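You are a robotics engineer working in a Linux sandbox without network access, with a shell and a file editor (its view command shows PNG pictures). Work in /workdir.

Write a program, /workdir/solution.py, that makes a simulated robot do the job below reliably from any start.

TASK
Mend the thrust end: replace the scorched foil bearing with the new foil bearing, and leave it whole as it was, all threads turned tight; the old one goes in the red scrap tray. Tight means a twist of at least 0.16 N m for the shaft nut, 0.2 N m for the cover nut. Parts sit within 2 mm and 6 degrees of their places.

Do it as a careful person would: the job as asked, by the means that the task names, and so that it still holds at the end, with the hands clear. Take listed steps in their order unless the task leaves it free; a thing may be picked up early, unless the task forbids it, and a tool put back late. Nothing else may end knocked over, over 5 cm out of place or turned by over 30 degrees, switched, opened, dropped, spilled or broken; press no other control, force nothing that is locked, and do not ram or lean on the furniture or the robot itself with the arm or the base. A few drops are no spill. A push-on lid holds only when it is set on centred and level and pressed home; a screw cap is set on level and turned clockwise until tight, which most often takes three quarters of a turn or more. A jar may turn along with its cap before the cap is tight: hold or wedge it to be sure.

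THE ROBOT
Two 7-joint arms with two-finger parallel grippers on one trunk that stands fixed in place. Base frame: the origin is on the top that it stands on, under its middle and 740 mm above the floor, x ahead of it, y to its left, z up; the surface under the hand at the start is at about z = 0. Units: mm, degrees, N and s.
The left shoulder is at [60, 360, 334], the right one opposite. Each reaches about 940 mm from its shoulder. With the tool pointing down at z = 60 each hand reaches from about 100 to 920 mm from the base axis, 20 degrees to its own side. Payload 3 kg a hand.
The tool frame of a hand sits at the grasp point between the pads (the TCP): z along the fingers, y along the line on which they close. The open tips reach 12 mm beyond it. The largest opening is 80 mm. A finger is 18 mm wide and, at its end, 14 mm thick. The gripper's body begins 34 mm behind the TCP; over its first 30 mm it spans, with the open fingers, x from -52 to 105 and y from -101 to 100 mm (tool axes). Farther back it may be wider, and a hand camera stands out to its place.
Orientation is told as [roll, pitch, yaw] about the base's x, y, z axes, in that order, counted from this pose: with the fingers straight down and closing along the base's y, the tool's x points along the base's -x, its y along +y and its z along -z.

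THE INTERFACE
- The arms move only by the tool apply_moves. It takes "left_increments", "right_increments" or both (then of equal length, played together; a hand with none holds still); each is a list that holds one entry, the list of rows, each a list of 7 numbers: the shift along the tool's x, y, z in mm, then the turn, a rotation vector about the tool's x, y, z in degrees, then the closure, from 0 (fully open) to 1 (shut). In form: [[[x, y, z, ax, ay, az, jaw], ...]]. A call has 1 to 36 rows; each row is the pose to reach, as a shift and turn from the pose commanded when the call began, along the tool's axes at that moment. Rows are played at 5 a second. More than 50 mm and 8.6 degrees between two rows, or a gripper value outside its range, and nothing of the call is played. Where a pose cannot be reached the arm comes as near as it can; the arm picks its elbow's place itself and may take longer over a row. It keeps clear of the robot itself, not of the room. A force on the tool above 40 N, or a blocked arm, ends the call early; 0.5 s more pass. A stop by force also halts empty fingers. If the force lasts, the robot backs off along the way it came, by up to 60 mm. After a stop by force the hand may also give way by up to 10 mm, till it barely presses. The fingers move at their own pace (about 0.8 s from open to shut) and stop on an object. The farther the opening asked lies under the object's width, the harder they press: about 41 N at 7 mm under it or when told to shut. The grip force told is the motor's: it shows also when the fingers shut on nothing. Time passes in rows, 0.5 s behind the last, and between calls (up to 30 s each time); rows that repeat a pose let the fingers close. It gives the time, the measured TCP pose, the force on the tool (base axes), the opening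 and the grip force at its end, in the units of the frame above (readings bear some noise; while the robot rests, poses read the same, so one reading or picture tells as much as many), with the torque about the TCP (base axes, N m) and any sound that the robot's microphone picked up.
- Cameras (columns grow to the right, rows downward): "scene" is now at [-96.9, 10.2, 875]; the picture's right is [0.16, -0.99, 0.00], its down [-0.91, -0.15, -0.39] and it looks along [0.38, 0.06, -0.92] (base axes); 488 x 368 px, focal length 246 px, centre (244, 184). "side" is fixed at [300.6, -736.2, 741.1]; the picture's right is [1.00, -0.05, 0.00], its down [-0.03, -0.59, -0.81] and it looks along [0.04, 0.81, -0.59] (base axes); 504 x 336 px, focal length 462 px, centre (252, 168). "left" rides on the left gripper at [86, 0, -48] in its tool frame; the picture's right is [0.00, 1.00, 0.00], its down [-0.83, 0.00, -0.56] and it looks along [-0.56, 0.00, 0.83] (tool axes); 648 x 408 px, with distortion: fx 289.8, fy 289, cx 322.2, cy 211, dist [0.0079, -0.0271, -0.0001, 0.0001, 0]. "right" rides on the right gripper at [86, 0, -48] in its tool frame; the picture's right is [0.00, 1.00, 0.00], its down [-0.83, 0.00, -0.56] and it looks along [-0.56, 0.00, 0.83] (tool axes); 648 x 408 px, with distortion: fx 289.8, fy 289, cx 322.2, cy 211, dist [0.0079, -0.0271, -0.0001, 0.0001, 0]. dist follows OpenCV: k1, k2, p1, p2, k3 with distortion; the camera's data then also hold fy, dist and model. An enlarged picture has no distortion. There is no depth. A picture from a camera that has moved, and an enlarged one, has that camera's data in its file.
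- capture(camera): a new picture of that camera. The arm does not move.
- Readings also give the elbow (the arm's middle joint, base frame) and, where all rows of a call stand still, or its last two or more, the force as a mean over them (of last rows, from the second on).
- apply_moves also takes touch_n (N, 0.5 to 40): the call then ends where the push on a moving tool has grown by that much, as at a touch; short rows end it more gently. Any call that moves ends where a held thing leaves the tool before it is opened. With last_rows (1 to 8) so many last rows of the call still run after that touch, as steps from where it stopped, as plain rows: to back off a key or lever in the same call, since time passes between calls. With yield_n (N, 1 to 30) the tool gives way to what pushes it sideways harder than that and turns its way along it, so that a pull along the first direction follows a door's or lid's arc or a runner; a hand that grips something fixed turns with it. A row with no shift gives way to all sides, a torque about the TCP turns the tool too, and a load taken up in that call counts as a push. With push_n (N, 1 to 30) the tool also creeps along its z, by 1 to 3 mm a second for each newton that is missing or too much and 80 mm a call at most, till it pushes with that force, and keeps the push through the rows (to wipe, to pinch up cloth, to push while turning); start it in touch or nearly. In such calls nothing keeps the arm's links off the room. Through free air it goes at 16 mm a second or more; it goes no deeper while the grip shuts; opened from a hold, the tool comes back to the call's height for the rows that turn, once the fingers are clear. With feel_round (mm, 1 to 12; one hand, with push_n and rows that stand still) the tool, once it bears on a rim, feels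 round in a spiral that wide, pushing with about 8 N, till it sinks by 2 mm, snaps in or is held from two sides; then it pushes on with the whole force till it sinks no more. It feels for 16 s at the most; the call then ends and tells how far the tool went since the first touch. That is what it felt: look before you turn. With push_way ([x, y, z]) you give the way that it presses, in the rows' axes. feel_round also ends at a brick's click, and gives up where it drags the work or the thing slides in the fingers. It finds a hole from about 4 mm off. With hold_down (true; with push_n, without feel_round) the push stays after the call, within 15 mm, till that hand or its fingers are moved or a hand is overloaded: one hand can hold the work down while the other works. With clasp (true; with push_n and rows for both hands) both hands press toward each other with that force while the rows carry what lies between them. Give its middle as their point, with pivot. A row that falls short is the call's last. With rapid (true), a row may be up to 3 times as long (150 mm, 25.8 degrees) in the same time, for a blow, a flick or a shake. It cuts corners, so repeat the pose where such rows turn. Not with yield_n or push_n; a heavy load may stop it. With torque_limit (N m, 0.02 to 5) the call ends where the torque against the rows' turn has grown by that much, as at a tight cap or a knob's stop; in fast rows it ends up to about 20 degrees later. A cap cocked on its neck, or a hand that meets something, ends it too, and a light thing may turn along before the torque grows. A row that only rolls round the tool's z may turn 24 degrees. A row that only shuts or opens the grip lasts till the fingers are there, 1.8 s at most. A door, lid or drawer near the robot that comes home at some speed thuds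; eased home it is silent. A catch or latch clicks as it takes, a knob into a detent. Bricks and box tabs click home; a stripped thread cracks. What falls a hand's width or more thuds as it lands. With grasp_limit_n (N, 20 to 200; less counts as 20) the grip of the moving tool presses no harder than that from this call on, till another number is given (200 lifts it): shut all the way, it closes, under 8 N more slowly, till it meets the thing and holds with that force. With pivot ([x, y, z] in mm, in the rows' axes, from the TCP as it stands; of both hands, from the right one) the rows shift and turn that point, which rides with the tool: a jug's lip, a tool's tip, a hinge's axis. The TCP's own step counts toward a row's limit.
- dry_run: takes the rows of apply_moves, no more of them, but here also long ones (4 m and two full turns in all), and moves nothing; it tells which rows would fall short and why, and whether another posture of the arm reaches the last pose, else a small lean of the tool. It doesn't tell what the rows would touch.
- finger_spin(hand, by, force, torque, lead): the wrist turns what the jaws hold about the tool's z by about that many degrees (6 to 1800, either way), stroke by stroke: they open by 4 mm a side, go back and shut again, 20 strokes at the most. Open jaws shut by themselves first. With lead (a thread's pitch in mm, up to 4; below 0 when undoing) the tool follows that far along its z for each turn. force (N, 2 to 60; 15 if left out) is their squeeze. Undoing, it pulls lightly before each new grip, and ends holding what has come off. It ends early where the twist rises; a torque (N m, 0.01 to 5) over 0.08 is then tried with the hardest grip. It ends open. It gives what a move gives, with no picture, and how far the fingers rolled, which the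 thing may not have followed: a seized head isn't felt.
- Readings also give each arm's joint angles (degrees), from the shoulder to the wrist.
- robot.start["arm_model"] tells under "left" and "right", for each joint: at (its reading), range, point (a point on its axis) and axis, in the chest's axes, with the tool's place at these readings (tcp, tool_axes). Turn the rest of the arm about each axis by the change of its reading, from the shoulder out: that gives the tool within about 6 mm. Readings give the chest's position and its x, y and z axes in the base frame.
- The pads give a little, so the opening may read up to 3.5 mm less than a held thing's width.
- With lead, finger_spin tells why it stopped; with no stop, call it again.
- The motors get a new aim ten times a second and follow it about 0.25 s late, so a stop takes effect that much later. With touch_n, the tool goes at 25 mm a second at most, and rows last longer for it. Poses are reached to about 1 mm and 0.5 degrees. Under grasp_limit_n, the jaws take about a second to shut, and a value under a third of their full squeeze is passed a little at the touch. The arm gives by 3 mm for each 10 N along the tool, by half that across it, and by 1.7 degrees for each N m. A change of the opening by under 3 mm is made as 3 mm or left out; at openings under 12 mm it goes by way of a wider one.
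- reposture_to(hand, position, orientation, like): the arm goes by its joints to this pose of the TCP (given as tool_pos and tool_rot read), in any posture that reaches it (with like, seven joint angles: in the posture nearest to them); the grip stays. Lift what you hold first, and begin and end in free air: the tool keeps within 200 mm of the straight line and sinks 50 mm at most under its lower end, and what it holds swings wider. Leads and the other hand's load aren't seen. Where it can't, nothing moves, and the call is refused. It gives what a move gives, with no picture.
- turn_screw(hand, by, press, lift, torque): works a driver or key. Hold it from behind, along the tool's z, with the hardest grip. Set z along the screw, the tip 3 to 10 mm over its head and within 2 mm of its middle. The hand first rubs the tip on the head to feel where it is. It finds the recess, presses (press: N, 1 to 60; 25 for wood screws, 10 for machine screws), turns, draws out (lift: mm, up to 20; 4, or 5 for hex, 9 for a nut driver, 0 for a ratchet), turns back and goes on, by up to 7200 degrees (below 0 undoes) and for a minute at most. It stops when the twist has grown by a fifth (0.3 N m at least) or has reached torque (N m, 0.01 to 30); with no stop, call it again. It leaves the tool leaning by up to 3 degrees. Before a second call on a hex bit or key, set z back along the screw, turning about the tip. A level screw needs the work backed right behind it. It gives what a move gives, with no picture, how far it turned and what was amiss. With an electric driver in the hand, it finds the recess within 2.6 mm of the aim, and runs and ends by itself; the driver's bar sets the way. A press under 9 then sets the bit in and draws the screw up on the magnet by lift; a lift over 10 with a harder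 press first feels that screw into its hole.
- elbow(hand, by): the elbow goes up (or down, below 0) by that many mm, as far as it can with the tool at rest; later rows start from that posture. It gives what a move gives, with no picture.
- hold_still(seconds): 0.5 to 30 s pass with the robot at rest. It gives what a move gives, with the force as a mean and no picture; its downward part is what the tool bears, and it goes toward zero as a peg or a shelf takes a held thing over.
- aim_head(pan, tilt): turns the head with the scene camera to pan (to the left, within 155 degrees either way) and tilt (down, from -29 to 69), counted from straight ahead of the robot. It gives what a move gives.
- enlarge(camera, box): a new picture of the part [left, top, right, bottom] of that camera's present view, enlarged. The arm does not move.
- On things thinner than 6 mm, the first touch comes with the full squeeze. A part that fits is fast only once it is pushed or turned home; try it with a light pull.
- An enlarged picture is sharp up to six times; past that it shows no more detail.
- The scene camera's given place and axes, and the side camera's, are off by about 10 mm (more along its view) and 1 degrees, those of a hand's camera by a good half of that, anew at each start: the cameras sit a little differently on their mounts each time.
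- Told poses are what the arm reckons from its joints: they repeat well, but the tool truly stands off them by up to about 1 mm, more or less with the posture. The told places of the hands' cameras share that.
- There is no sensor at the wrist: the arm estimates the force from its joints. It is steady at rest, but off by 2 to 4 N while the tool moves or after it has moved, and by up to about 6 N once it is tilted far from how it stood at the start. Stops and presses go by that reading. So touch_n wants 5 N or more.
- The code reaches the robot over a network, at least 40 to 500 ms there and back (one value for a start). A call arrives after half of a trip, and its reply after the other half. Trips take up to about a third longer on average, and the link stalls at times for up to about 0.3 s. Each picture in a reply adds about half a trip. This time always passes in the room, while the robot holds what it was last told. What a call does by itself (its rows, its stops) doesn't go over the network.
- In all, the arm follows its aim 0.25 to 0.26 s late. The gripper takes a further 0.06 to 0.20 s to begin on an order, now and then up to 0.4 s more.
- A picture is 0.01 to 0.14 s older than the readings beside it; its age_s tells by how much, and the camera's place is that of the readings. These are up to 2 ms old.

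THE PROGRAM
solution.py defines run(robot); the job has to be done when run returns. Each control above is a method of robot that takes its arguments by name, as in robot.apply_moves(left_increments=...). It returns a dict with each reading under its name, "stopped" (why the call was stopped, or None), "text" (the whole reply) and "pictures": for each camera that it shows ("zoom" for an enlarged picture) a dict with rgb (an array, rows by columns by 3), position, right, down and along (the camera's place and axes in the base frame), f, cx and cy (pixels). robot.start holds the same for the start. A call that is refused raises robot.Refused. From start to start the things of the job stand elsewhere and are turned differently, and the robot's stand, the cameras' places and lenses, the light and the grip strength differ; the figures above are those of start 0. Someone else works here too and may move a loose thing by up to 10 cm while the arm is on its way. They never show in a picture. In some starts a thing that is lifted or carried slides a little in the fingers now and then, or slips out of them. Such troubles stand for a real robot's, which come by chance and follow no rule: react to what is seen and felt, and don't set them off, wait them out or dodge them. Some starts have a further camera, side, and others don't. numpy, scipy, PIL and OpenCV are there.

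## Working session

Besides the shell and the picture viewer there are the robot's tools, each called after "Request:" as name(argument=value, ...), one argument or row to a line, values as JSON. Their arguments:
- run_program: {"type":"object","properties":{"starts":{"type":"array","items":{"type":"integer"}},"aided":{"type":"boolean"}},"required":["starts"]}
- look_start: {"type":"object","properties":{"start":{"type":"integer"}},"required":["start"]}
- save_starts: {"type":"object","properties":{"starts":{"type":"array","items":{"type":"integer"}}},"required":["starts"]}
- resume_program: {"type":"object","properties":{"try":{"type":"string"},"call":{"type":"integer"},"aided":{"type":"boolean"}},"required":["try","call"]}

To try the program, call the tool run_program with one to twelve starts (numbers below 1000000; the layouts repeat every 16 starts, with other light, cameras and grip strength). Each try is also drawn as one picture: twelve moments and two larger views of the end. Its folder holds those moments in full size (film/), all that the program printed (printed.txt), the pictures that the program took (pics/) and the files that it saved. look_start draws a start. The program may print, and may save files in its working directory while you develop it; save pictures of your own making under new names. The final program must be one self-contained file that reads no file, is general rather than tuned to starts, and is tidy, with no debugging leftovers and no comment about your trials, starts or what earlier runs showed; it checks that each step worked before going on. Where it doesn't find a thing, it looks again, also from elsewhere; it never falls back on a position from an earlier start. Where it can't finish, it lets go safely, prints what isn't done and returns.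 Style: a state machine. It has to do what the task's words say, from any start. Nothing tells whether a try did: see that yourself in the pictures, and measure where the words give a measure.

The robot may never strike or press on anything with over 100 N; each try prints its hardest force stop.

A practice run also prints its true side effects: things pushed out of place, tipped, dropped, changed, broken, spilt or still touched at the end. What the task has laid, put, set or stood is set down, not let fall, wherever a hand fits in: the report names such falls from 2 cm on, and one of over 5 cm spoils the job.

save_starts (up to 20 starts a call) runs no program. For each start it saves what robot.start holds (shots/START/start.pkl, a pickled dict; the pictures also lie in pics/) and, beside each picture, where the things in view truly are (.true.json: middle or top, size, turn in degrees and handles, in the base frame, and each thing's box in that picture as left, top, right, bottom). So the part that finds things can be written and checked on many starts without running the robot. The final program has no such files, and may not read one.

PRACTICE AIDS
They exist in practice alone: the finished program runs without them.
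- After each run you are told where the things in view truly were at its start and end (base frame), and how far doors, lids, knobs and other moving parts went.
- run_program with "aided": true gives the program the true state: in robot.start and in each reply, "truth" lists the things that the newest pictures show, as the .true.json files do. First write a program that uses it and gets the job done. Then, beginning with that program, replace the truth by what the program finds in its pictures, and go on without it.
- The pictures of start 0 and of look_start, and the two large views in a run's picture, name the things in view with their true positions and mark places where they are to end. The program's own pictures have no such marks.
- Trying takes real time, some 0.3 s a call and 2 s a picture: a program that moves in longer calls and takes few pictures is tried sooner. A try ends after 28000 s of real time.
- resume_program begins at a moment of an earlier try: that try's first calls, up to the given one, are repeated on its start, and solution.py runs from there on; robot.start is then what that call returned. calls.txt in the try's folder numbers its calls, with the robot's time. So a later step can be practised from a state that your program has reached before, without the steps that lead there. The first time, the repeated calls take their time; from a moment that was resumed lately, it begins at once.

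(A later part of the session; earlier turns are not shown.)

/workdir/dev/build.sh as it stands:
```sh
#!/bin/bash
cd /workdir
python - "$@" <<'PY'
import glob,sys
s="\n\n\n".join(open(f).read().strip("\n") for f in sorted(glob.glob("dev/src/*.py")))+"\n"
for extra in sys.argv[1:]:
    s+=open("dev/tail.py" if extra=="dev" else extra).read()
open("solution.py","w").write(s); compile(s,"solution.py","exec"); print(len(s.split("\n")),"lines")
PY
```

```bash
cd /workdir; cat dev/src/10_view.py dev/src/20_shapes.py dev/src/30_bench.py
```

```text
# ------------------------------------------------------------------ pictures

class View:
    """A picture and its camera. `mount` corrects the told camera pose (mm and degrees, camera axes)."""

    def __init__(self, picture, mount=NO_MOUNT, pose=None, opening=0.0):
        self.picture, self.pose, self.opening = picture, pose, opening
        self.tool = None if pose is None else Frame(pose[:3], tool_axes(pose))
        self.rgb = picture["rgb"]
        told = Rotation.from_matrix(np.column_stack([picture[k] for k in ("right", "down", "along")]))
        self.camera = Frame(picture["position"], told.as_matrix()) @ Frame(mount[:3], turn(mount[3:]))
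        self.focal = np.array([picture["f"], picture.get("fy", picture["f"])])
        self.centre = np.array([picture["cx"], picture["cy"]]) - 0.5
        self.k1, self.k2 = picture.get("dist", (0.0, 0.0))[:2]
        self.size = np.array(self.rgb.shape[1::-1])
        self._edges = {}

    def remounted(self, mount):
        return View(self.picture, mount, self.pose, self.opening)

    def project(self, points):
        local = self.camera.inward(points)
        flat = local[..., :2] / np.maximum(local[..., 2:], 1e-3)
        r2 = np.minimum(flat[..., :1] ** 2 + flat[..., 1:] ** 2, 2.0)
        return flat * (1 + r2 * (self.k1 + r2 * self.k2)) * self.focal + self.centre

    def shows(self, points, border=3):
        pixels = self.project(points)
        return ((pixels >= border) & (pixels <= self.size - 1 - border)).all(-1)

    def pixel_size(self, point):
        return max(self.camera.inward(point)[2], 1.0) / self.focal[0]

    def sample(self, image, points):
        """Values of an image of this view's size at a two-way array of points; zero outside it."""
        pixels = np.clip(self.project(points), -9, 9999).astype(np.float32)
        return cv2.remap(image, pixels[..., 0], pixels[..., 1], cv2.INTER_LINEAR)

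    def covered(self, clouds):
        """Mask of the pixels that lie within the outline of any of these point clouds."""
        mask = np.zeros(self.rgb.shape[:2], np.float32)
        for cloud in clouds:
            if self.shows(cloud).any():
                cv2.fillConvexPoly(mask, cv2.convexHull(self.project(cloud).astype(np.int32)), 1.0)
        return mask

    def fingers(self):
        """Point clouds round the two fingers."""
        return [self.tool.outward(lattice([-11, 11], side * (self.opening / 2 + np.array([0, 24])), [-25, -5, 13]))
                for side in (-1, 1)]

    def tones(self, blur):
        return cv2.GaussianBlur(np.log(self.rgb.astype(np.float32) + 12), (0, 0), blur)

    def edges(self, blur):
        """Structure tensor (xx, xy, yy) of the colour gradient, scaled to the height of a step."""
        if blur not in self._edges:
            gx, gy = (cv2.Sobel(self.tones(blur), cv2.CV_32F, d, 1 - d, scale=0.31 * blur) for d in (1, 0))
            self._edges[blur] = np.dstack([(a * b).mean(-1) for a, b in ((gx, gx), (gx, gy), (gy, gy))])
        return self._edges[blur]

    def changes(self, earlier):
        """How surely each pixel differs from an earlier view from the same pose; what may be shade counts less."""
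        lens = np.array([[self.focal[0], 0, self.centre[0]], [0, self.focal[1], self.centre[1]], [0, 0, 1]])
        warp = lens @ self.camera.axes.T @ earlier.camera.axes @ np.linalg.inv(lens)
        now = self.tones(1.0)
        then = cv2.warpPerspective(earlier.tones(1.0), warp, tuple(self.size), borderMode=cv2.BORDER_REPLICATE)
        then += np.median(now - then, (0, 1))
        excess = np.maximum(now - cv2.dilate(then, disc(1)), cv2.erode(then, disc(1)) - now).max(-1)
        shade = ((now - then).max(-1) < 0) & ((now - then).min(-1) > -0.7) & (np.ptp(now - then, axis=-1) < 0.15)
        return np.clip((excess - 0.1) / 0.15, 0, 1) * np.where(shade, 0.4, 1).astype(np.float32)

    def colours(self):
        """Masks of the colours that matter, judged against the brown top in the same wide picture."""
        tones = self.tones(0.7)
        warm, pink, light = tones[..., 0] - tones[..., 2], tones[..., 0] - tones[..., 1], tones.mean(-1)
        brown = (warm > 0.25) & (pink > 0.3 * warm) & (pink < 0.75 * warm)
        if brown.mean() > 0.02:
            warm, pink, light = (c - np.median(c[brown]) for c in (warm, pink, light))
        else:
            warm, pink, light = warm - 0.5, pink - 0.24, light - np.median(light)
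        rose = pink - 0.48 * warm
        tensor = self.edges(1.5)
        smooth = tensor[..., 0] + tensor[..., 2] < 0.15 ** 2
        masks = {
            "top": smooth & (abs(warm) < 0.25) & (abs(rose) < 0.07) & (light > -0.7),
            "red": (rose > 0.14) & (warm > 0.1),
            "green": (rose < -0.13) & (warm < -0.25),
            "blue": warm < -0.9,
            "dark": (warm < -0.15) & (warm > -0.95) & (light < -0.25),
            "pale": (abs(warm + 0.5) < 0.3) & (abs(rose) < 0.11) & (light > 0),
        }
        return {name: mask.astype(np.float32) for name, mask in masks.items()}


# ------------------------------------------------------------------ shapes, and fitting them to pictures

def arc(radius, z, x=0.0, y=0.0, start=0.0, end=360.0):
    count = max(int((end - start) / 360 * (28 + 2.5 * radius)), 3)
    return radius * direction(np.linspace(start, end, count)) + [x, y, z]


def rounded(corners, z):
    """Closed outline around a ring of (x, y, radius) circles, in steps of about 2 mm."""
    rim = np.vstack([arc(r, z, x, y) for x, y, r in corners])
    rim = rim[cv2.convexHull(rim[:, :2].astype(np.float32), returnPoints=False)[:, 0]]
    rim = np.vstack([rim, rim[:1]])
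    along = np.r_[0, np.cumsum(np.linalg.norm(np.diff(rim, axis=0), axis=1))]
    steps = np.linspace(0, along[-1], int(along[-1] / 2))
    return np.column_stack([np.interp(steps, along, c) for c in rim.T])


def rims(profile):
    return [arc(r, z) for r, z in profile]


class Shape:
    """A turned body, given by its (radius, height) profile and the lines that show on it.

    tipping: the tilt from which it still falls back upright; tilts: how else it may come to rest;
    paint: (colour, inner radius, outer radius, height) of the rings by which it is spotted.
    """
    CELL = 0.1
    is_round = True

    def __init__(self, profile, lines, tipping, tilts, paint=()):
        self.profile, self.tipping, self.tilts, self.paint = np.array(profile, float), tipping, (0, *tilts), paint
        self.points = np.vstack([(line[1:] + line[:-1]) / 2 for line in lines])
        self.tangents = np.vstack([np.diff(line, axis=0) for line in lines])
        self.radius, self.height = gap(self.points, (0, 0)).max(), self.points[:, 2].max()
        self.middle = self.height / 2 * UP
        section = np.zeros((int(self.height / self.CELL) + 9, int(self.radius / self.CELL) + 9), np.uint8)
        cv2.fillPoly(section, [np.round(self.profile / self.CELL).astype(np.int32) + [0, 4]], 1)
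        self.section = cv2.erode(section, disc(2)) > 0
        grid = lattice(*[np.arange(-self.radius, self.radius, 4)] * 2, np.arange(1, self.height, 4))
        self.solid = np.vstack([self.points[::2], grid[self.contains(grid)]])

    def grown(self, scale):
        return (self.points - self.middle) * scale + self.middle

    def unrest(self, tilts):
        """The cost of letting go at these tilts: best nearly upright, else near a low tilt at which it rests."""
        tumbled = 40 + (self.tilts[1:] + 2 * abs(tilts[..., None] - self.tilts[1:])).min(-1)
        return np.where(tilts < self.tipping, 30 * tilts / self.tipping, tumbled)

    def postures(self, place, tilts):
        """The frames in which the shape may lie on a place, at each of these tilts."""
        frames = []
        for tilt in tilts:
            level = tilt in (0, 180)
            yaws = [0] if level and self.is_round else range(0, 180 if level else 360, 20)
            for yaw, roll in lattice(yaws, [0] if level or self.is_round else [-20, 0, 20]):
                axes = turn(yaw * UP) @ turn([tilt, 0, 0]) @ turn(roll * UP)
                frames.append(Frame(place - axes @ self.middle * [1, 1, 0] - (self.points @ axes[2]).min() * UP, axes))
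        return frames

    def contains(self, points):
        row = np.clip(points[..., 2] / self.CELL + 4.5, 0, self.section.shape[0] - 1).astype(int)
        column = np.minimum(gap(points, (0, 0)) / self.CELL + 0.5, self.section.shape[1] - 1).astype(int)
        return self.section[row, column]

    def outline(self, frame, view):
        """The edge points that the view shows apart from each other, and their normals in the picture."""
        eye = frame.inward(view.camera.place)
        points, tangents = [self.points], [self.tangents]
        for (r, z0), (r1, z1) in zip(self.profile[:-1], self.profile[1:]):
            if r == r1 and z0 - z1 > 3 and gap(eye, (0, 0)) > 1.5 * r:
                heights = np.arange(z1 + 0.5, z0, max(1.0, (z0 - z1) / 16))[:, None] * UP
                for side in (-1, 1):
                    points.append(r * direction(heading(eye) + side * np.degrees(np.arccos(r / gap(eye, (0, 0))))) + heights)
                    tangents.append(np.tile(UP, (len(heights), 1)))
        points, tangents = np.vstack(points), np.vstack(tangents)
        sight = (eye - points) / np.linalg.norm(eye - points, axis=1, keepdims=True)
        rays = points[:, None] + sight[:, None] * np.geomspace(0.5, 70, 60)[:, None]
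        seen = ~self.contains(rays).any(1) & view.shows(frame.outward(points))
        if view.tool is not None:
            x, y, z = np.moveaxis(view.tool.inward(frame.outward(rays)), -1, 0)
            seen &= ~((abs(x) < 9.5) & (abs(y) > view.opening / 2 - 0.3) & (z < 12.5)
                      & (abs(y) < view.opening / 2 + 15)).any(1)
        points, tangents = frame.outward(points[seen]), tangents[seen] @ frame.axes.T
        cells = np.round(view.project(points) * view.pixel_size(frame.place) / 0.7) @ [1, 4096]
        apart = np.sort(np.unique(cells, return_index=True)[1])
        points, tangents = points[apart], tangents[apart]
        along = view.project(points + 0.02 * tangents) - view.project(points)
        along /= np.linalg.norm(along, axis=1, keepdims=True) + 1e-12
        return points, np.column_stack([-along[:, 1], along[:, 0]])


FAIR_MATCH, GOOD_MATCH, SURE_MATCH = 0.2, 0.3, 0.38
PROPPED_HANDICAP = 0.04     # by how much a free fit has to beat one of a thing at rest on the level
STUD_OFFSET = 53.0
STUD_TOP, SHAFT_TOP, HOUSING_TOP, HOUSING_RADIUS, BORE_RADIUS = 146.2, 116.8, 70.0, 66.0, 22.0
PLATE_HALF, PLATE_TOP, FLANGE_TOP, FIXTURE_TOP = 85.0, 8.0, 128.0, 152.0


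def thumb_nut(bore):
    profile = [(bore + 1, 0), (bore, 1), (bore, 14), (bore + 1, 15),
               (12, 15), (13, 14), (13, 6), (12, 5), (8, 5), (8, 1), (7, 0)]
    return Shape(profile, rims(profile), 32, (50, 90, 180))


def foil_bearing(marks):
    profile = [(7.6, 0), (7.6, 30), (25, 30), (25, 16), (17.5, 16), (17.5, 0)]
    return Shape(profile, rims(profile) + [arc(r, 30) for r in marks], 35, (65, 90, 180), [("green", 12, 23, 30)])


def thrust_runner():
    profile = [(8.3, 0), (7.3, 1), (7.3, 19), (8.3, 20), (11, 20), (12, 19), (12, 6), (26, 6), (27, 5), (27, 1), (26, 0)]
    return Shape(profile, rims(profile), 67, (135, 180))


class Cover(Shape):
    """A cup, mouth down, under a flange with two ears and a knob."""
    is_round = False

    def __init__(self):
        knob, mouth = [(11.5, 80), (12.9, 78.5), (12.9, 58)], [(33.5, 0), (29.7, 0)]
        flange = [line for z in (52, 58) for line in (
            rounded([(-STUD_OFFSET, 0, 13), (0, 0, 35), (STUD_OFFSET, 0, 13)], z),
            arc(3.5, z, -STUD_OFFSET), arc(3.5, z, STUD_OFFSET))]
        super().__init__([(0, 80), *knob, (33.5, 58), (33.5, 52), *mouth, (29.7, 52), (0, 52)],
                         rims(knob + mouth) + flange, 28, (88, 135, 180), [("dark", 0, 10, 80), ("blue", 22, 32, 58)])

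    def contains(self, points):
        x, y, z = np.moveaxis(abs(points - 55 * UP), -1, 0)
        along = np.clip(x - 0.456 * y, 0, STUD_OFFSET)
        in_flange = (z < 2.8) & (np.hypot(x - along, y) < 34.7 - 22 * along / STUD_OFFSET)
        return super().contains(points) | in_flange & (np.hypot(x - STUD_OFFSET, y) > 3.8)


COVER, RUNNER, COVER_NUT, SHAFT_NUT = Cover(), thrust_runner(), thumb_nut(3.3), thumb_nut(4.3)
OLD_BEARING, NEW_BEARING = foil_bearing((10.9, 14.8, 18.1, 21.1, 24.0)), foil_bearing((10.9, 24.0))


def match(view, points, normals, pivot, moves, blur):
    """How well the outline lies on edges after each of the moves (shift and small turn about pivot)."""
    if len(points) < 20:
        return np.zeros(len(moves))
    turns = Rotation.from_rotvec(moves[:, 3:], degrees=True).as_matrix()
    moved = (points - pivot) @ turns.transpose(0, 2, 1) + (pivot + moves[:, :3])[:, None]
    xx, xy, yy = np.moveaxis(view.sample(view.edges(blur), moved), -1, 0)
    nx, ny = normals.T.astype(np.float32)
    across = np.maximum(xx * nx * nx + 2 * xy * nx * ny + yy * ny * ny, 0)
    strength = np.sqrt(across) - np.sqrt(np.maximum(xx + yy - across, 0))
    return np.sqrt(np.clip(strength, 0, 0.8)).mean(1)


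def fit(views, shape, guesses, span, axes=np.eye(3)):
    """Best frame of the shape near any of the guesses, and how well it matches (0 to 0.9).

    span: how far to search along and about `axes`, in mm and degrees (10 at most); zero holds that freedom.
    """
    span = np.array(span, float)
    per_mm = np.r_[1, 1, 1, [np.degrees(1 / shape.radius)] * 3]
    random = np.random.default_rng(0)

    def rank(frame, outlines, moves, width, stride):
        """The best frame and its match, and the moves in order of merit, with edges blurred to `width` mm."""
        pivot = frame.outward(shape.height * UP)
        in_base = np.hstack([moves[:, :3] @ axes.T, moves[:, 3:] @ axes.T])
        scores = np.zeros(len(moves))
        for view, (points, normals) in zip(views, outlines):
            blur = float(np.clip(1.4 ** np.round(np.log(width / view.pixel_size(pivot)) / np.log(1.4)), 1, 8))
            for k in range(0, len(moves), 2000):
                scores[k:k + 2000] += match(view, points[::stride], normals[::stride], pivot, in_base[k:k + 2000], blur)
        order = np.argsort(-scores)
        shift, spin = in_base[order[0], :3], turn(in_base[order[0], 3:])
        best = Frame(pivot + shift + spin @ (frame.place - pivot), spin @ frame.axes)
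        return best, scores[order[0]] / len(views), moves[order]

    def refine(frame):
        for width in (0.4 * step, 0.12):
            outlines = [shape.outline(frame, view) for view in views]
            mean, spread = np.zeros(6), np.diag((per_mm * 2 * width * (span > 0)) ** 2)
            for _ in range(9):
                moves = np.vstack([mean, random.multivariate_normal(mean, spread, 40 * np.count_nonzero(span) + 1)])
                best, score, moves = rank(frame, outlines, moves * (span > 0), width, 2 if width > 0.12 else 1)
                elite = moves[:len(moves) // 6 + 1]
                spread = 0.3 * spread + 0.7 * (elite - mean).T @ (elite - mean) / len(elite)
                mean = elite.mean(0)
            frame = best
        return frame, score

    step = 0.7
    while np.prod(2 * np.floor(span / per_mm / step) + 1) > 9000 / len(guesses) ** 0.4:
        step *= 1.15
    grid = lattice(*[np.arange(-n, n + 1) for n in np.floor(span / per_mm / step)]) * per_mm * step
    rough = [rank(guess, [shape.outline(guess, view) for view in views], grid, 0.6 * step, 3)[:2] for guess in guesses]
    return best_of(refine(frame) for frame, _ in sorted(rough, key=lambda found: -found[1])[:6])


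def fit_lying(views, shape, places, span):
    """Best frame of a shape that has fallen within `span` of the places (the lowest first), and its match."""
    resting = [frame for place in places for frame in shape.postures(place, shape.tilts)]
    frame, score = fit(views, shape, resting, [span, span, 0, 0, 0, 10])
    propped = [fit(views, shape, [frame], [4, 4, 3, 10, 10, 10 * (not shape.is_round)])]
    if FAIR_MATCH < propped[0][1] < SURE_MATCH + PROPPED_HANDICAP:
        place = at_height(frame.outward(shape.middle), places[0][2] + 4)
        propped.append(fit(views, shape, shape.postures(place, range(10, 180, 20)), [12, 12, 8, 10, 10, 10]))
    rivals = [(other, merit - PROPPED_HANDICAP) for other, merit in propped
              if other.place[2] > frame.place[2] or slant(other.axes[:, 2] @ frame.axes) > 6]
    return best_of([(frame, score), *rivals])


def best_of(fits):
    return max(fits, key=lambda found: found[1])


def calibrate(views, anchor, features, mount):
    """The camera's mount and the frame `anchor` that best explain the views, and the mean miss in mm.

    features: (shape, frame) of the things that are fixed in the anchor's frame.
    """
    def moved(change):
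        return Frame(anchor.place + [*change[:2], 0], turn(change[2] * UP) @ anchor.axes)

    def misses(values):
        frame = moved(values[6:])
        off = [(view.remounted(values[:6]).project(frame.outward(top)) - pixel) * view.pixel_size(frame.outward(top))
               for view, top, pixel in sightings]
        return np.concatenate([*off, values * np.repeat([0.02, 0.15, 0.001], 3)])

    values = np.r_[mount, 0, 0, 0]
    for span in (22, 7, 2.5):
        sightings = []
        for view in (view.remounted(values[:6]) for view in views):
            for shape, local in features:
                frame, top = moved(values[6:]) @ local, shape.height * UP
                if view.shows(frame.outward(top), 25):
                    frame, score = fit([view], shape, [frame], [span, span, 0, 0, 0, 0])
                    if score > FAIR_MATCH:
                        sightings.append((view, local.outward(top), view.project(frame.outward(top))))
        if len(sightings) < max(4, len(views) * len(features) / 2):
            return mount, anchor, np.inf
        values = least_squares(misses, values, loss="soft_l1", f_scale=0.3).x
    return values[:6], moved(values[6:]), abs(misses(values)[:-9]).mean()


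# ------------------------------------------------------------------ the bench top

CELL = 2.5
BENCH_LOW, BENCH_HIGH = np.array([-60.0, -700.0]), np.array([780.0, 700.0])
BENCH_SHAPE = tuple(((BENCH_HIGH - BENCH_LOW) / CELL).astype(int))
CELLS = np.dstack([BENCH_LOW + CELL * np.dstack(np.indices(BENCH_SHAPE)), np.zeros(BENCH_SHAPE)])
TALLEST = 300.0
MARGINS, LINK_MARGIN = (1, 3, 6, 10, 15, 22, 30), 15
TRAY_HALF, TRAY_RIM, TRAY_FLOOR = np.array([65.0, 60.0]), 35.0, 4.0
EASEL_HALF, EASEL_LEAN, EASEL_TOP = np.array([96.5, 210.0]), 134.0, 265.0


def cell_of(points):
    index = np.round((np.asarray(points)[..., :2] - BENCH_LOW) / CELL).astype(int)
    return np.clip(index[..., 0], 0, BENCH_SHAPE[0] - 1), np.clip(index[..., 1], 0, BENCH_SHAPE[1] - 1)


def ring_mean(image, inner, outer):
    reach = int(outer / CELL)
    radii = CELL * np.hypot(*(np.indices((2 * reach + 1,) * 2) - reach))
    kernel = ((radii >= inner) & (radii <= outer)).astype(np.float32)
    return cv2.filter2D(image, -1, kernel / kernel.sum(), borderType=cv2.BORDER_CONSTANT)


def peaks(scores, spacing, count):
    """The cells with the highest scores in any view, ranked by all views together, and those scores."""
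    best, votes = np.max(scores, 0), sum(cv2.dilate(score.astype(np.float32), disc(5)) for score in scores)
    found = []
    for _ in range(count):
        near = best * (gap(CELLS, CELLS.reshape(-1, 3)[votes.argmax()]) < 25) * (votes > 0)
        if near.max() > 0.2:
            found.append((CELLS.reshape(-1, 3)[near.argmax()], near.max()))
            votes[gap(CELLS, found[-1][0]) < spacing] = 0
    return found


def spot(views, shape, level=0.0):
    """Likely places of a shape that stands upright at a level, by its colours and the bare top round it."""
    scores, inner = [], 1.5 * PLATE_HALF if level else shape.radius + 12
    for view in views:
        colours = view.colours()
        score = 0.4 + 0.6 * np.minimum(ring_mean(view.sample(colours["top"], CELLS), inner, inner + 20) / 0.35, 1)
        for colour, *radii, z in shape.paint:
            score *= ring_mean(view.sample(colours[colour], CELLS + (level + z) * UP), *radii)
        scores.append(score)
    return [place + level * UP for place, _ in peaks(scores, 2 * shape.radius + 15, 4)]


def tray_points(margin):
    return lattice(*(np.linspace(-half, half, 6) for half in TRAY_HALF + margin), [1, TRAY_RIM - 1])


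def easel_points(margin):
    """The leaflet on its easel: a card that leans back over a flat foot."""
    (x, y), (up, across) = EASEL_HALF + margin, lattice(np.linspace(0, 1, 9), np.linspace(-1, 1, 11)).T
    card = np.column_stack([up * (EASEL_LEAN + 2 * margin) - x, across * y, up * EASEL_TOP])
    return np.vstack([card, lattice(np.linspace(-x, x, 6), np.linspace(-y, y, 8), [2])])


def lay_over(views, masks, solid, low, high):
    """The level frame, with (x, y, yaw) from low to high, in which a solid best fills the masks, and how well."""
    points = np.vstack([solid(-4), solid(4)])
    weights = np.repeat([2, -1.2], len(points) // 2) / len(points)
    best, spans = np.add(high, low) / 2, np.subtract(high, low) / 2
    for step in (28, 8, 4, 1.5):
        steps = np.array([step, step, np.degrees(step / gap(points, (0, 0)).max())])
        tries = best + lattice(*[np.arange(-n, n + 1) for n in np.round(spans / steps)]) * steps
        clouds = points @ turn(tries[:, 2:] * UP).transpose(0, 2, 1) + (tries * [1, 1, 0])[:, None]
        scores = np.array([view.sample(mask, clouds) @ weights for view, mask in zip(views, masks)])
        best, spans = tries[scores.sum(0).argmax()], 2.5 * steps
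    return Frame(best * [1, 1, 0]).turned(best[2]), scores[:, scores.sum(0).argmax()]


def tray_in(views):
    """The red tray's frame as these views show it, or None."""
    masks = [view.colours()["red"] for view in views]
    fits = [lay_over(views, masks, tray_points, (*BENCH_LOW, yaw - 40), (*BENCH_HIGH, yaw + 40)) for yaw in (0, 90)]
    frame, scores = max(fits, key=lambda found: found[1].sum())
    return frame if scores.max() > 0.38 else None


def easel_in(views):
    """The frame of the leaflet's easel, which faces the robot, as these views show it, or None."""
    masks = [colours["pale"] - colours["top"] for colours in (view.colours() for view in views)]
    frame, scores = lay_over(views, masks, easel_points, (250, -500, -60), (BENCH_HIGH[0], 500, 60))
    return frame if np.median(scores) > 0.15 else None


def carve(views, known):
    """Where the top is bare, and how high unknown things may stand on it.

    Space is empty wherever some view looks through it at the bare top or at one of the `known` point clouds.
    """
    cells = CELLS[::2, ::2]
    levels = np.arange(0, TALLEST + 1, 15)
    bare = np.zeros(BENCH_SHAPE, bool)
    empty = np.zeros((len(levels), *cells.shape[:2]), bool)
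    for view in views:
        top = cv2.morphologyEx(view.colours()["top"], cv2.MORPH_OPEN, disc(4))
        bare |= view.sample(top, CELLS) > 0.5
        clear = cv2.dilate(np.maximum(top, view.covered(known)), disc(2))
        for k, z in enumerate(levels):
            empty[k] |= view.sample(clear, cells + z * UP) > 0.5
    empty[-1] = True
    heights = cv2.medianBlur(levels[empty.argmax(0)].astype(np.float32), 3)
    return bare, np.kron(heights, np.ones((2, 2), np.float32))
```

```bash
cd /workdir; rm -rf dev/src_v9; cp -r dev/src dev/src_v9; dev/build.sh dev
```

```text
1866 lines
```

Request:
run_program(
  starts=[107,108,109,110,111,112,113,114,115,116,117,118],
)

```text
start 107: the program ran to its end; ended at 943 s after 473 calls; force stops 0; side effects: none; picture: runs/033_start107/film.png
truly, at the start (base frame, mm): new foil bearing middle [154.0, 126.0, 15.0], turned 170.0 degrees; thrust cover middle [310.0, 120.0, 110.0], turned -90.0 degrees; cover nut middle [310.0, 173.0, 135.0], turned -90.0 degrees; cover nut middle [310.0, 67.0, 135.0], turned -90.0 degrees; thrust scrap top [300.0, 440.0, 4.0], turned -90.0 degrees; leaflet middle [585.0, 173.0, 133.0], turned -100.0 degrees; red scrap tray middle [300.0, 440.0, 18.0], turned -90.0 degrees
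truly, at the end (base frame, mm): new foil bearing middle [310.0, 120.0, 69.0], turned 161.0 degrees; thrust cover middle [310.0, 121.0, 110.0], turned -90.0 degrees; cover nut middle [310.0, 173.0, 135.0], turned -37.0 degrees; cover nut middle [310.0, 67.0, 136.0], turned -14.0 degrees; scorched foil bearing middle [297.0, 449.0, 19.0], turned -116.0 degrees; thrust scrap top [300.0, 440.0, 4.0], turned -90.0 degrees; leaflet middle [585.0, 173.0, 133.0], turned -100.0 degrees; size fifty lip seal middle [125.0, -80.0, 5.0], turned -79.0 degrees; red scrap tray middle [300.0, 440.0, 18.0], turned -90.0 degrees
the shaft nut holds 0.16 N m
the right cover nut holds 0.2 N m
the left cover nut holds 0.2 N m
The bearing is replaced and the thrust end is whole.
t 943.2 real 884 calls 473

start 108: the program ran to its end; ended at 1660 s after 745 calls; force stops 1, the hardest at 65 N; side effects: none; picture: runs/033_start108/film.png
truly, at the start (base frame, mm): new foil bearing middle [308.0, 138.0, 15.0], turned 103.0 degrees; thrust cover middle [260.0, -30.0, 110.0], turned -90.0 degrees; cover nut middle [260.0, 23.0, 135.0], turned -90.0 degrees; cover nut middle [260.0, -83.0, 135.0], turned -90.0 degrees; thrust scrap top [171.0, 156.0, 4.0], turned 53.0 degrees; leaflet middle [527.0, -144.0, 133.0], turned -99.0 degrees
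truly, at the end (base frame, mm): new foil bearing middle [260.0, -30.0, 69.0], turned 106.0 degrees; thrust cover middle [261.0, -30.0, 110.0], turned -90.0 degrees; cover nut middle [260.0, 23.0, 136.0], turned -8.0 degrees; cover nut middle [260.0, -83.0, 136.0], turned -162.0 degrees; scorched foil bearing middle [172.0, 156.0, 19.0], turned -45.0 degrees; thrust scrap top [171.0, 156.0, 4.0], turned 53.0 degrees; leaflet middle [527.0, -144.0, 133.0], turned -99.0 degrees; red scrap tray middle [171.0, 156.0, 18.0], turned 53.0 degrees; size fifty lip seal middle [75.0, -230.0, 5.0], turned -79.0 degrees
unscrew (right cover nut): the held thing left the tool
seat (runner): the force on the tool passed its limit at 65 N
the shaft nut holds 0.16 N m
seat (right cover nut): the held thing left the tool
stow (right cover nut): out of reach
stow (right cover nut): out of reach
stow (right cover nut): out of reach
stow (right cover nut): out of reach
the right cover nut holds 0.2 N m
seat (left cover nut): the held thing left the tool
the left cover nut holds 0.2 N m
The bearing is replaced and the thrust end is whole.
t 1660.2 real 1409 calls 745

start 109: the program ran to its end; ended at 1286 s after 568 calls; force stops 0; side effects: none; picture: runs/033_start109/film.png
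truly, at the start (base frame, mm): new foil bearing middle [298.0, 170.0, 15.0], turned -23.0 degrees; thrust cover middle [260.0, -30.0, 110.0], turned -90.0 degrees; cover nut middle [260.0, 23.0, 135.0], turned -90.0 degrees; cover nut middle [260.0, -83.0, 135.0], turned -90.0 degrees; thrust scrap top [133.0, 194.0, 4.0], turned 42.0 degrees; leaflet middle [568.0, -164.0, 133.0], turned -80.0 degrees
truly, at the end (base frame, mm): thrust cover middle [260.0, -30.0, 110.0], turned -90.0 degrees; cover nut middle [260.0, 23.0, 136.0], turned 146.0 degrees; cover nut middle [260.0, -83.0, 135.0], turned -5.0 degrees; scorched foil bearing middle [133.0, 196.0, 19.0], turned -61.0 degrees; thrust scrap top [133.0, 194.0, 4.0], turned 42.0 degrees; red scrap tray middle [133.0, 194.0, 18.0], turned 42.0 degrees; leaflet middle [568.0, -164.0, 133.0], turned -80.0 degrees; size fifty lip seal middle [75.0, -230.0, 5.0], turned -79.0 degrees
the shaft nut holds 0.16 N m
fetch (cover): it is not where it was
the right cover nut holds 0.2 N m
the left cover nut holds 0.2 N m
The bearing is replaced and the thrust end is whole.
t 1285.9 real 1121 calls 568

start 110: the program ran to its end; ended at 960 s after 478 calls; force stops 0; side effects: none; picture: runs/033_start110/film.png
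truly, at the start (base frame, mm): new foil bearing middle [282.0, -89.0, 15.0], turned -100.0 degrees; thrust cover middle [310.0, 20.0, 110.0], turned -90.0 degrees; cover nut middle [310.0, 73.0, 135.0], turned -90.0 degrees; cover nut middle [310.0, -33.0, 135.0], turned -90.0 degrees; thrust scrap top [254.0, 215.0, 4.0], turned -97.0 degrees; leaflet middle [569.0, -44.0, 133.0], turned -80.0 degrees; red scrap tray middle [254.0, 215.0, 18.0], turned -97.0 degrees
truly, at the end (base frame, mm): new foil bearing middle [310.0, 20.0, 69.0], turned -63.0 degrees; thrust cover middle [310.0, 20.0, 110.0], turned -90.0 degrees; cover nut middle [310.0, 73.0, 136.0], turned 24.0 degrees; cover nut middle [310.0, -33.0, 135.0], turned -28.0 degrees; scorched foil bearing middle [254.0, 214.0, 19.0], turned 5.0 degrees; thrust scrap top [254.0, 215.0, 4.0], turned -97.0 degrees; leaflet middle [569.0, -44.0, 133.0], turned -80.0 degrees; red scrap tray middle [254.0, 215.0, 18.0], turned -97.0 degrees; size fifty lip seal middle [125.0, -180.0, 5.0], turned -79.0 degrees
the shaft nut holds 0.16 N m
the right cover nut holds 0.2 N m
the left cover nut holds 0.2 N m
The bearing is replaced and the thrust end is whole.
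t 959.8 real 900 calls 478

start 111: the program ran to its end; ended at 1166 s after 612 calls; force stops 0; side effects: none; picture: runs/033_start111/film.png
truly, at the start (base frame, mm): new foil bearing middle [105.0, 204.0, 15.0], turned 105.0 degrees; thrust cover middle [310.0, 20.0, 110.0], turned -90.0 degrees; cover nut middle [310.0, 73.0, 135.0], turned -90.0 degrees; cover nut middle [310.0, -33.0, 135.0], turned -90.0 degrees; thrust scrap top [300.0, 340.0, 4.0], turned -90.0 degrees; leaflet middle [604.0, -29.0, 133.0], turned -96.0 degrees; red scrap tray middle [300.0, 340.0, 18.0], turned -90.0 degrees
truly, at the end (base frame, mm): new foil bearing middle [311.0, 20.0, 69.0], turned -148.0 degrees; thrust cover middle [310.0, 20.0, 110.0], turned -90.0 degrees; cover nut middle [310.0, 73.0, 136.0], turned 107.0 degrees; cover nut middle [310.0, -33.0, 135.0], turned -10.0 degrees; scorched foil bearing middle [301.0, 339.0, 19.0], turned -80.0 degrees; thrust scrap top [300.0, 340.0, 4.0], turned -90.0 degrees; leaflet middle [604.0, -29.0, 133.0], turned -96.0 degrees; size fifty lip seal middle [125.0, -180.0, 5.0], turned -79.0 degrees; red scrap tray middle [300.0, 340.0, 18.0], turned -90.0 degrees
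the shaft nut holds 0.16 N m
the right cover nut holds 0.2 N m
the left cover nut holds 0.2 N m
The bearing is replaced and the thrust end is whole.
t 1165.4 real 1037 calls 612

start 112: the program ran to its end; ended at 1039 s after 469 calls; force stops 0; side effects: none; picture: runs/033_start112/film.png
truly, at the start (base frame, mm): new foil bearing middle [301.0, -140.0, 15.0], turned 56.0 degrees; thrust cover middle [260.0, -30.0, 110.0], turned -90.0 degrees; cover nut middle [260.0, 23.0, 135.0], turned -90.0 degrees; cover nut middle [260.0, -83.0, 135.0], turned -90.0 degrees; thrust scrap top [205.0, 213.0, 4.0], turned -76.0 degrees; leaflet middle [552.0, 11.0, 133.0], turned -92.0 degrees
truly, at the end (base frame, mm): new foil bearing middle [260.0, -30.0, 69.0], turned 91.0 degrees; thrust cover middle [261.0, -30.0, 110.0], turned -90.0 degrees; cover nut middle [260.0, 23.0, 136.0], turned -33.0 degrees; cover nut middle [260.0, -83.0, 135.0], turned 50.0 degrees; scorched foil bearing middle [193.0, 219.0, 19.0], turned -75.0 degrees; thrust scrap top [205.0, 213.0, 4.0], turned -76.0 degrees; leaflet middle [552.0, 11.0, 133.0], turned -92.0 degrees; red scrap tray middle [205.0, 213.0, 18.0], turned -76.0 degrees; size fifty lip seal middle [75.0, -230.0, 5.0], turned -79.0 degrees
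the shaft nut holds 0.16 N m
the right cover nut holds 0.2 N m
the left cover nut holds 0.2 N m
The bearing is replaced and the thrust end is whole.
t 1039.1 real 935 calls 469

start 113: the program ran to its end; ended at 1437 s after 652 calls; force stops 0; side effects: none; picture: runs/033_start113/film.png
truly, at the start (base frame, mm): new foil bearing middle [155.0, 93.0, 15.0], turned -50.0 degrees; thrust cover middle [310.0, 20.0, 110.0], turned -90.0 degrees; cover nut middle [310.0, 73.0, 135.0], turned -90.0 degrees; cover nut middle [310.0, -33.0, 135.0], turned -90.0 degrees; thrust scrap top [300.0, 340.0, 4.0], turned -90.0 degrees; leaflet middle [616.0, 35.0, 133.0], turned -94.0 degrees; red scrap tray middle [300.0, 340.0, 18.0], turned -90.0 degrees
truly, at the end (base frame, mm): new foil bearing middle [310.0, 20.0, 69.0], turned -42.0 degrees; thrust cover middle [310.0, 21.0, 110.0], turned -90.0 degrees; cover nut middle [310.0, 73.0, 135.0], turned 6.0 degrees; cover nut middle [310.0, -33.0, 136.0], turned 109.0 degrees; scorched foil bearing middle [300.0, 339.0, 19.0], turned -90.0 degrees; thrust scrap top [300.0, 340.0, 4.0], turned -90.0 degrees; leaflet middle [616.0, 35.0, 133.0], turned -94.0 degrees; size fifty lip seal middle [125.0, -180.0, 5.0], turned -79.0 degrees; red scrap tray middle [300.0, 340.0, 18.0], turned -90.0 degrees
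stow (right cover nut): the held thing left the tool
lift_off (cover): the held thing left the tool
seat (shaft nut): the held thing left the tool
the shaft nut holds 0.16 N m
the right cover nut holds 0.2 N m
the left cover nut holds 0.2 N m
The bearing is replaced and the thrust end is whole.
t 1437.2 real 1222 calls 652

start 114: the program ran to its end; ended at 914 s after 468 calls; force stops 0; side effects: none; picture: runs/033_start114/film.png
truly, at the start (base frame, mm): new foil bearing middle [117.0, 48.0, 15.0], turned -20.0 degrees; thrust cover middle [260.0, -30.0, 110.0], turned -90.0 degrees; cover nut middle [260.0, 23.0, 135.0], turned -90.0 degrees; cover nut middle [260.0, -83.0, 135.0], turned -90.0 degrees; thrust scrap top [250.0, 290.0, 4.0], turned -90.0 degrees; leaflet middle [549.0, -28.0, 133.0], turned -94.0 degrees; red scrap tray middle [250.0, 290.0, 18.0], turned -90.0 degrees
truly, at the end (base frame, mm): new foil bearing middle [260.0, -30.0, 69.0], turned -40.0 degrees; thrust cover middle [260.0, -30.0, 110.0], turned -90.0 degrees; cover nut middle [260.0, 23.0, 136.0], turned 43.0 degrees; cover nut middle [260.0, -83.0, 135.0], turned -69.0 degrees; scorched foil bearing middle [253.0, 289.0, 19.0], turned -69.0 degrees; thrust scrap top [250.0, 290.0, 4.0], turned -90.0 degrees; leaflet middle [549.0, -28.0, 133.0], turned -94.0 degrees; size fifty lip seal middle [75.0, -230.0, 5.0], turned -79.0 degrees; red scrap tray middle [250.0, 290.0, 18.0], turned -90.0 degrees
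the shaft nut holds 0.16 N m
the right cover nut holds 0.2 N m
the left cover nut holds 0.2 N m
The bearing is replaced and the thrust end is whole.
t 913.5 real 866 calls 468

start 115: the program ran to its end; ended at 1161 s after 528 calls; force stops 3, the hardest at 40 N; side effects: none; picture: runs/033_start115/film.png
truly, at the start (base frame, mm): new foil bearing middle [248.0, 129.0, 15.0], turned 146.0 degrees; thrust cover middle [260.0, -30.0, 110.0], turned -90.0 degrees; cover nut middle [260.0, 23.0, 135.0], turned -90.0 degrees; cover nut middle [260.0, -83.0, 135.0], turned -90.0 degrees; thrust scrap top [250.0, 290.0, 4.0], turned -90.0 degrees; leaflet middle [527.0, 80.0, 133.0], turned -105.0 degrees
truly, at the end (base frame, mm): new foil bearing middle [260.0, -30.0, 69.0], turned 146.0 degrees; thrust cover middle [260.0, -30.0, 110.0], turned -90.0 degrees; cover nut middle [260.0, 23.0, 136.0], turned 14.0 degrees; cover nut middle [260.0, -83.0, 135.0], turned 10.0 degrees; scorched foil bearing middle [251.0, 289.0, 19.0], turned -1.0 degrees; thrust scrap top [250.0, 290.0, 4.0], turned -90.0 degrees; leaflet middle [527.0, 80.0, 133.0], turned -105.0 degrees; size fifty lip seal middle [75.0, -230.0, 5.0], turned -79.0 degrees; red scrap tray middle [250.0, 290.0, 18.0], turned -90.0 degrees
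the shaft nut holds 0.16 N m
the right cover nut holds 0.2 N m
fetch (left cover nut): it is not where it was
the left cover nut holds 0.2 N m
The bearing is replaced and the thrust end is whole.
t 1160.5 real 1044 calls 528

start 116: the program ran to its end; ended at 1129 s after 554 calls; force stops 0; side effects: none; picture: runs/033_start116/film.png
truly, at the start (base frame, mm): new foil bearing middle [150.0, 51.0, 15.0], turned -27.0 degrees; thrust cover middle [310.0, 20.0, 110.0], turned -90.0 degrees; cover nut middle [310.0, 73.0, 135.0], turned -90.0 degrees; cover nut middle [310.0, -33.0, 135.0], turned -90.0 degrees; thrust scrap top [325.0, 202.0, 4.0], turned 55.0 degrees; leaflet middle [541.0, 5.0, 133.0], turned -86.0 degrees
truly, at the end (base frame, mm): new foil bearing middle [310.0, 20.0, 69.0], turned -16.0 degrees; thrust cover middle [310.0, 20.0, 110.0], turned -90.0 degrees; cover nut middle [310.0, 73.0, 136.0], turned 89.0 degrees; cover nut middle [310.0, -33.0, 135.0], turned -3.0 degrees; scorched foil bearing middle [323.0, 200.0, 19.0], turned -110.0 degrees; thrust scrap top [325.0, 202.0, 4.0], turned 55.0 degrees; leaflet middle [567.0, 8.0, 133.0], turned -78.0 degrees; red scrap tray middle [325.0, 202.0, 18.0], turned 55.0 degrees; size fifty lip seal middle [125.0, -180.0, 5.0], turned -79.0 degrees
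stow (cover): the held thing left the tool
the shaft nut holds 0.16 N m
the right cover nut holds 0.2 N m
the left cover nut holds 0.2 N m
The bearing is replaced and the thrust end is whole.
t 1129.4 real 1048 calls 554

start 117: the program ran to its end; ended at 1117 s after 521 calls; force stops 0; side effects: none; picture: runs/033_start117/film.png
truly, at the start (base frame, mm): new foil bearing middle [233.0, 168.0, 15.0], turned -86.0 degrees; thrust cover middle [310.0, 20.0, 110.0], turned -90.0 degrees; cover nut middle [310.0, 73.0, 135.0], turned -90.0 degrees; cover nut middle [310.0, -33.0, 135.0], turned -90.0 degrees; thrust scrap top [300.0, 340.0, 4.0], turned -90.0 degrees; leaflet middle [520.0, -71.0, 133.0], turned -96.0 degrees; red scrap tray middle [300.0, 340.0, 18.0], turned -90.0 degrees
truly, at the end (base frame, mm): new foil bearing middle [310.0, 20.0, 69.0], turned -61.0 degrees; thrust cover middle [311.0, 20.0, 110.0], turned -90.0 degrees; cover nut middle [310.0, 73.0, 136.0], turned 13.0 degrees; cover nut middle [310.0, -33.0, 136.0], turned 18.0 degrees; scorched foil bearing middle [299.0, 341.0, 19.0], turned 0.0 degrees; thrust scrap top [300.0, 340.0, 4.0], turned -90.0 degrees; leaflet middle [520.0, -71.0, 133.0], turned -96.0 degrees; size fifty lip seal middle [125.0, -180.0, 5.0], turned -79.0 degrees; red scrap tray middle [300.0, 340.0, 18.0], turned -90.0 degrees
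fetch (runner): it is not where it was
the shaft nut holds 0.16 N m
the right cover nut holds 0.2 N m
the left cover nut holds 0.2 N m
The bearing is replaced and the thrust end is whole.
t 1116.6 real 1007 calls 521

start 118: the program ran to its end; ended at 1266 s after 542 calls; force stops 1, the hardest at 40 N; side effects: none; picture: runs/033_start118/film.png
truly, at the start (base frame, mm): new foil bearing middle [120.0, 21.0, 15.0], turned 111.0 degrees; thrust cover middle [260.0, -30.0, 110.0], turned -90.0 degrees; cover nut middle [260.0, 23.0, 135.0], turned -90.0 degrees; cover nut middle [260.0, -83.0, 135.0], turned -90.0 degrees; thrust scrap top [250.0, 290.0, 4.0], turned -90.0 degrees; leaflet middle [484.0, -114.0, 133.0], turned -102.0 degrees
truly, at the end (base frame, mm): new foil bearing middle [260.0, -30.0, 69.0], turned 151.0 degrees; thrust cover middle [260.0, -30.0, 110.0], turned -90.0 degrees; cover nut middle [260.0, 23.0, 136.0], turned 79.0 degrees; cover nut middle [260.0, -83.0, 135.0], turned 13.0 degrees; scorched foil bearing middle [254.0, 289.0, 19.0], turned 0.0 degrees; thrust scrap top [250.0, 290.0, 4.0], turned -90.0 degrees; leaflet middle [484.0, -114.0, 133.0], turned -102.0 degrees; size fifty lip seal middle [75.0, -230.0, 5.0], turned -79.0 degrees; red scrap tray middle [250.0, 290.0, 18.0], turned -90.0 degrees
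fetch (new bearing): it is not where it was
tighten (shaft nut): the force on the tool passed its limit at 40 N
the shaft nut holds 0.16 N m
the right cover nut holds 0.2 N m
the left cover nut holds 0.2 N m
The bearing is replaced and the thrust end is whole.
t 1265.5 real 1086 calls 542
```

```bash
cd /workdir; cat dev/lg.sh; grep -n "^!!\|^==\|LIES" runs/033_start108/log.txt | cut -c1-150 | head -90
```

```text
#!/bin/bash
# usage: lg.sh rundir fromcall tocall
awk -v a=$2 -v b=$3 '/^[0-9]+ /{n=$1} n>=a && n<=b' /workdir/runs/$1/log.txt | grep -v "^T0\|   err \| dry . [0-9]* ok" | sed -e "s/{'camera': 'right', 'box': .*//" -e 's/, / /g' -e 's/ span .*//' -e 's/stopped in row/row/; s/(right hand): //; s/the force on the tool changed by as much.*/TOUCH/; s/; the commanded pose.*//' -e 's/  */ /g' | cut -c1-${4:-170}
1:== SURVEY  t 0 real 0
33:== CALIBRATE  t 40.7 real 31
117:== MAP  t 80.3 real 82
120:== UNSCREW right cover nut t 80.3 real 103
167:!! unscrew (right cover nut): the held thing left the tool
168:== RECOVER right cover nut t 184.0 real 194
177:== SEARCH right cover nut t 199.6 real 204
188:LIES right(261,-83,141)t0P?
189:== UNSCREW right cover nut t 209.6 real 212
208:== STOW right cover nut t 241.2 real 238
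220:== UNSCREW left cover nut t 258.8 real 258
267:== STOW left cover nut t 353.0 real 348
279:== LIFT_OFF cover t 369.9 real 371
289:== STOW cover t 384.6 real 381
301:== RECORD new bearing t 401.0 real 398
337:== UNSCREW shaft nut t 448.3 real 429
382:== STOW shaft nut t 534.5 real 507
395:== LIFT_OFF runner t 555.4 real 529
405:== STOW runner t 570.3 real 540
417:== LIFT_OFF scorched bearing t 589.0 real 563
428:== SCRAP scorched bearing t 610.6 real 578
441:== FETCH new bearing t 625.7 real 595
458:== SEAT new bearing t 642.7 real 607
476:== FETCH runner t 669.9 real 631
493:== SEAT runner t 688.9 real 644
505:!! seat (runner): the force on the tool passed its limit at 65 N
506:== RECOVER runner t 707.2 real 664
515:== SEARCH runner t 718.9 real 672
526:LIES runne(261,-30,94)t0P?
527:== FETCH shaft nut t 729.2 real 679
544:== SEAT shaft nut t 749.6 real 692
556:== TIGHTEN shaft nut t 761.7 real 706
601:!! the shaft nut holds 0.16 N m
602:== FETCH cover t 852.0 real 784
619:== SEAT cover t 871.9 real 797
632:== FETCH right cover nut t 889.2 real 811
649:== SEAT right cover nut t 906.0 real 824
652:!! seat (right cover nut): the held thing left the tool
653:== RECOVER right cover nut t 908.6 real 827
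658:== SEARCH right cover nut t 913.2 real 829
740:LIES right(270,156,8)t180?
741:== FETCH right cover nut t 1021.2 real 904
759:== STOW right cover nut t 1050.8 real 923
767:!! stow (right cover nut): out of reach
768:== RECOVER right cover nut t 1065.7 real 939
772:== STOW right cover nut t 1069.0 real 942
780:!! stow (right cover nut): out of reach
781:== RECOVER right cover nut t 1078.3 real 953
785:== STOW right cover nut t 1081.7 real 955
794:!! stow (right cover nut): out of reach
795:== RECOVER right cover nut t 1091.9 real 967
799:== STOW right cover nut t 1095.1 real 969
808:!! stow (right cover nut): out of reach
809:== RECOVER right cover nut t 1105.3 real 981
813:== STOW right cover nut t 1108.5 real 983
825:== SEARCH right cover nut t 1123.9 real 998
839:LIES right(303,256,8)t0?
840:== FETCH right cover nut t 1136.6 real 1008
862:== SEAT right cover nut t 1171.1 real 1026
874:== TIGHTEN right cover nut t 1183.2 real 1037
919:!! the right cover nut holds 0.2 N m
920:== FETCH left cover nut t 1277.8 real 1114
937:== SEAT left cover nut t 1294.7 real 1125
940:!! seat (left cover nut): the held thing left the tool
941:== RECOVER left cover nut t 1297.1 real 1127
946:== SEARCH left cover nut t 1301.7 real 1129
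1029:LIES left(276,-174,8)t180?
1030:== FETCH left cover nut t 1406.4 real 1205
1051:== STOW left cover nut t 1438.2 real 1226
1062:== SEARCH left cover nut t 1458.5 real 1246
1075:LIES left(274,248,13)t90?
1076:== FETCH left cover nut t 1471.3 real 1256
1093:== STOW left cover nut t 1497.7 real 1274
1104:== SEARCH left cover nut t 1513.5 real 1291
1117:LIES left(277,255,8)t0?
1118:== FETCH left cover nut t 1526.0 real 1300
1135:== SEAT left cover nut t 1545.0 real 1312
1147:== TIGHTEN left cover nut t 1557.0 real 1325
1192:!! the left cover nut holds 0.2 N m
1193:== INSPECT left cover nut t 1647.4 real 1402
1200:== RETIRE  t 1655.5 real 1407
1201:!! The bearing is replaced and the thrust end is whole.
```

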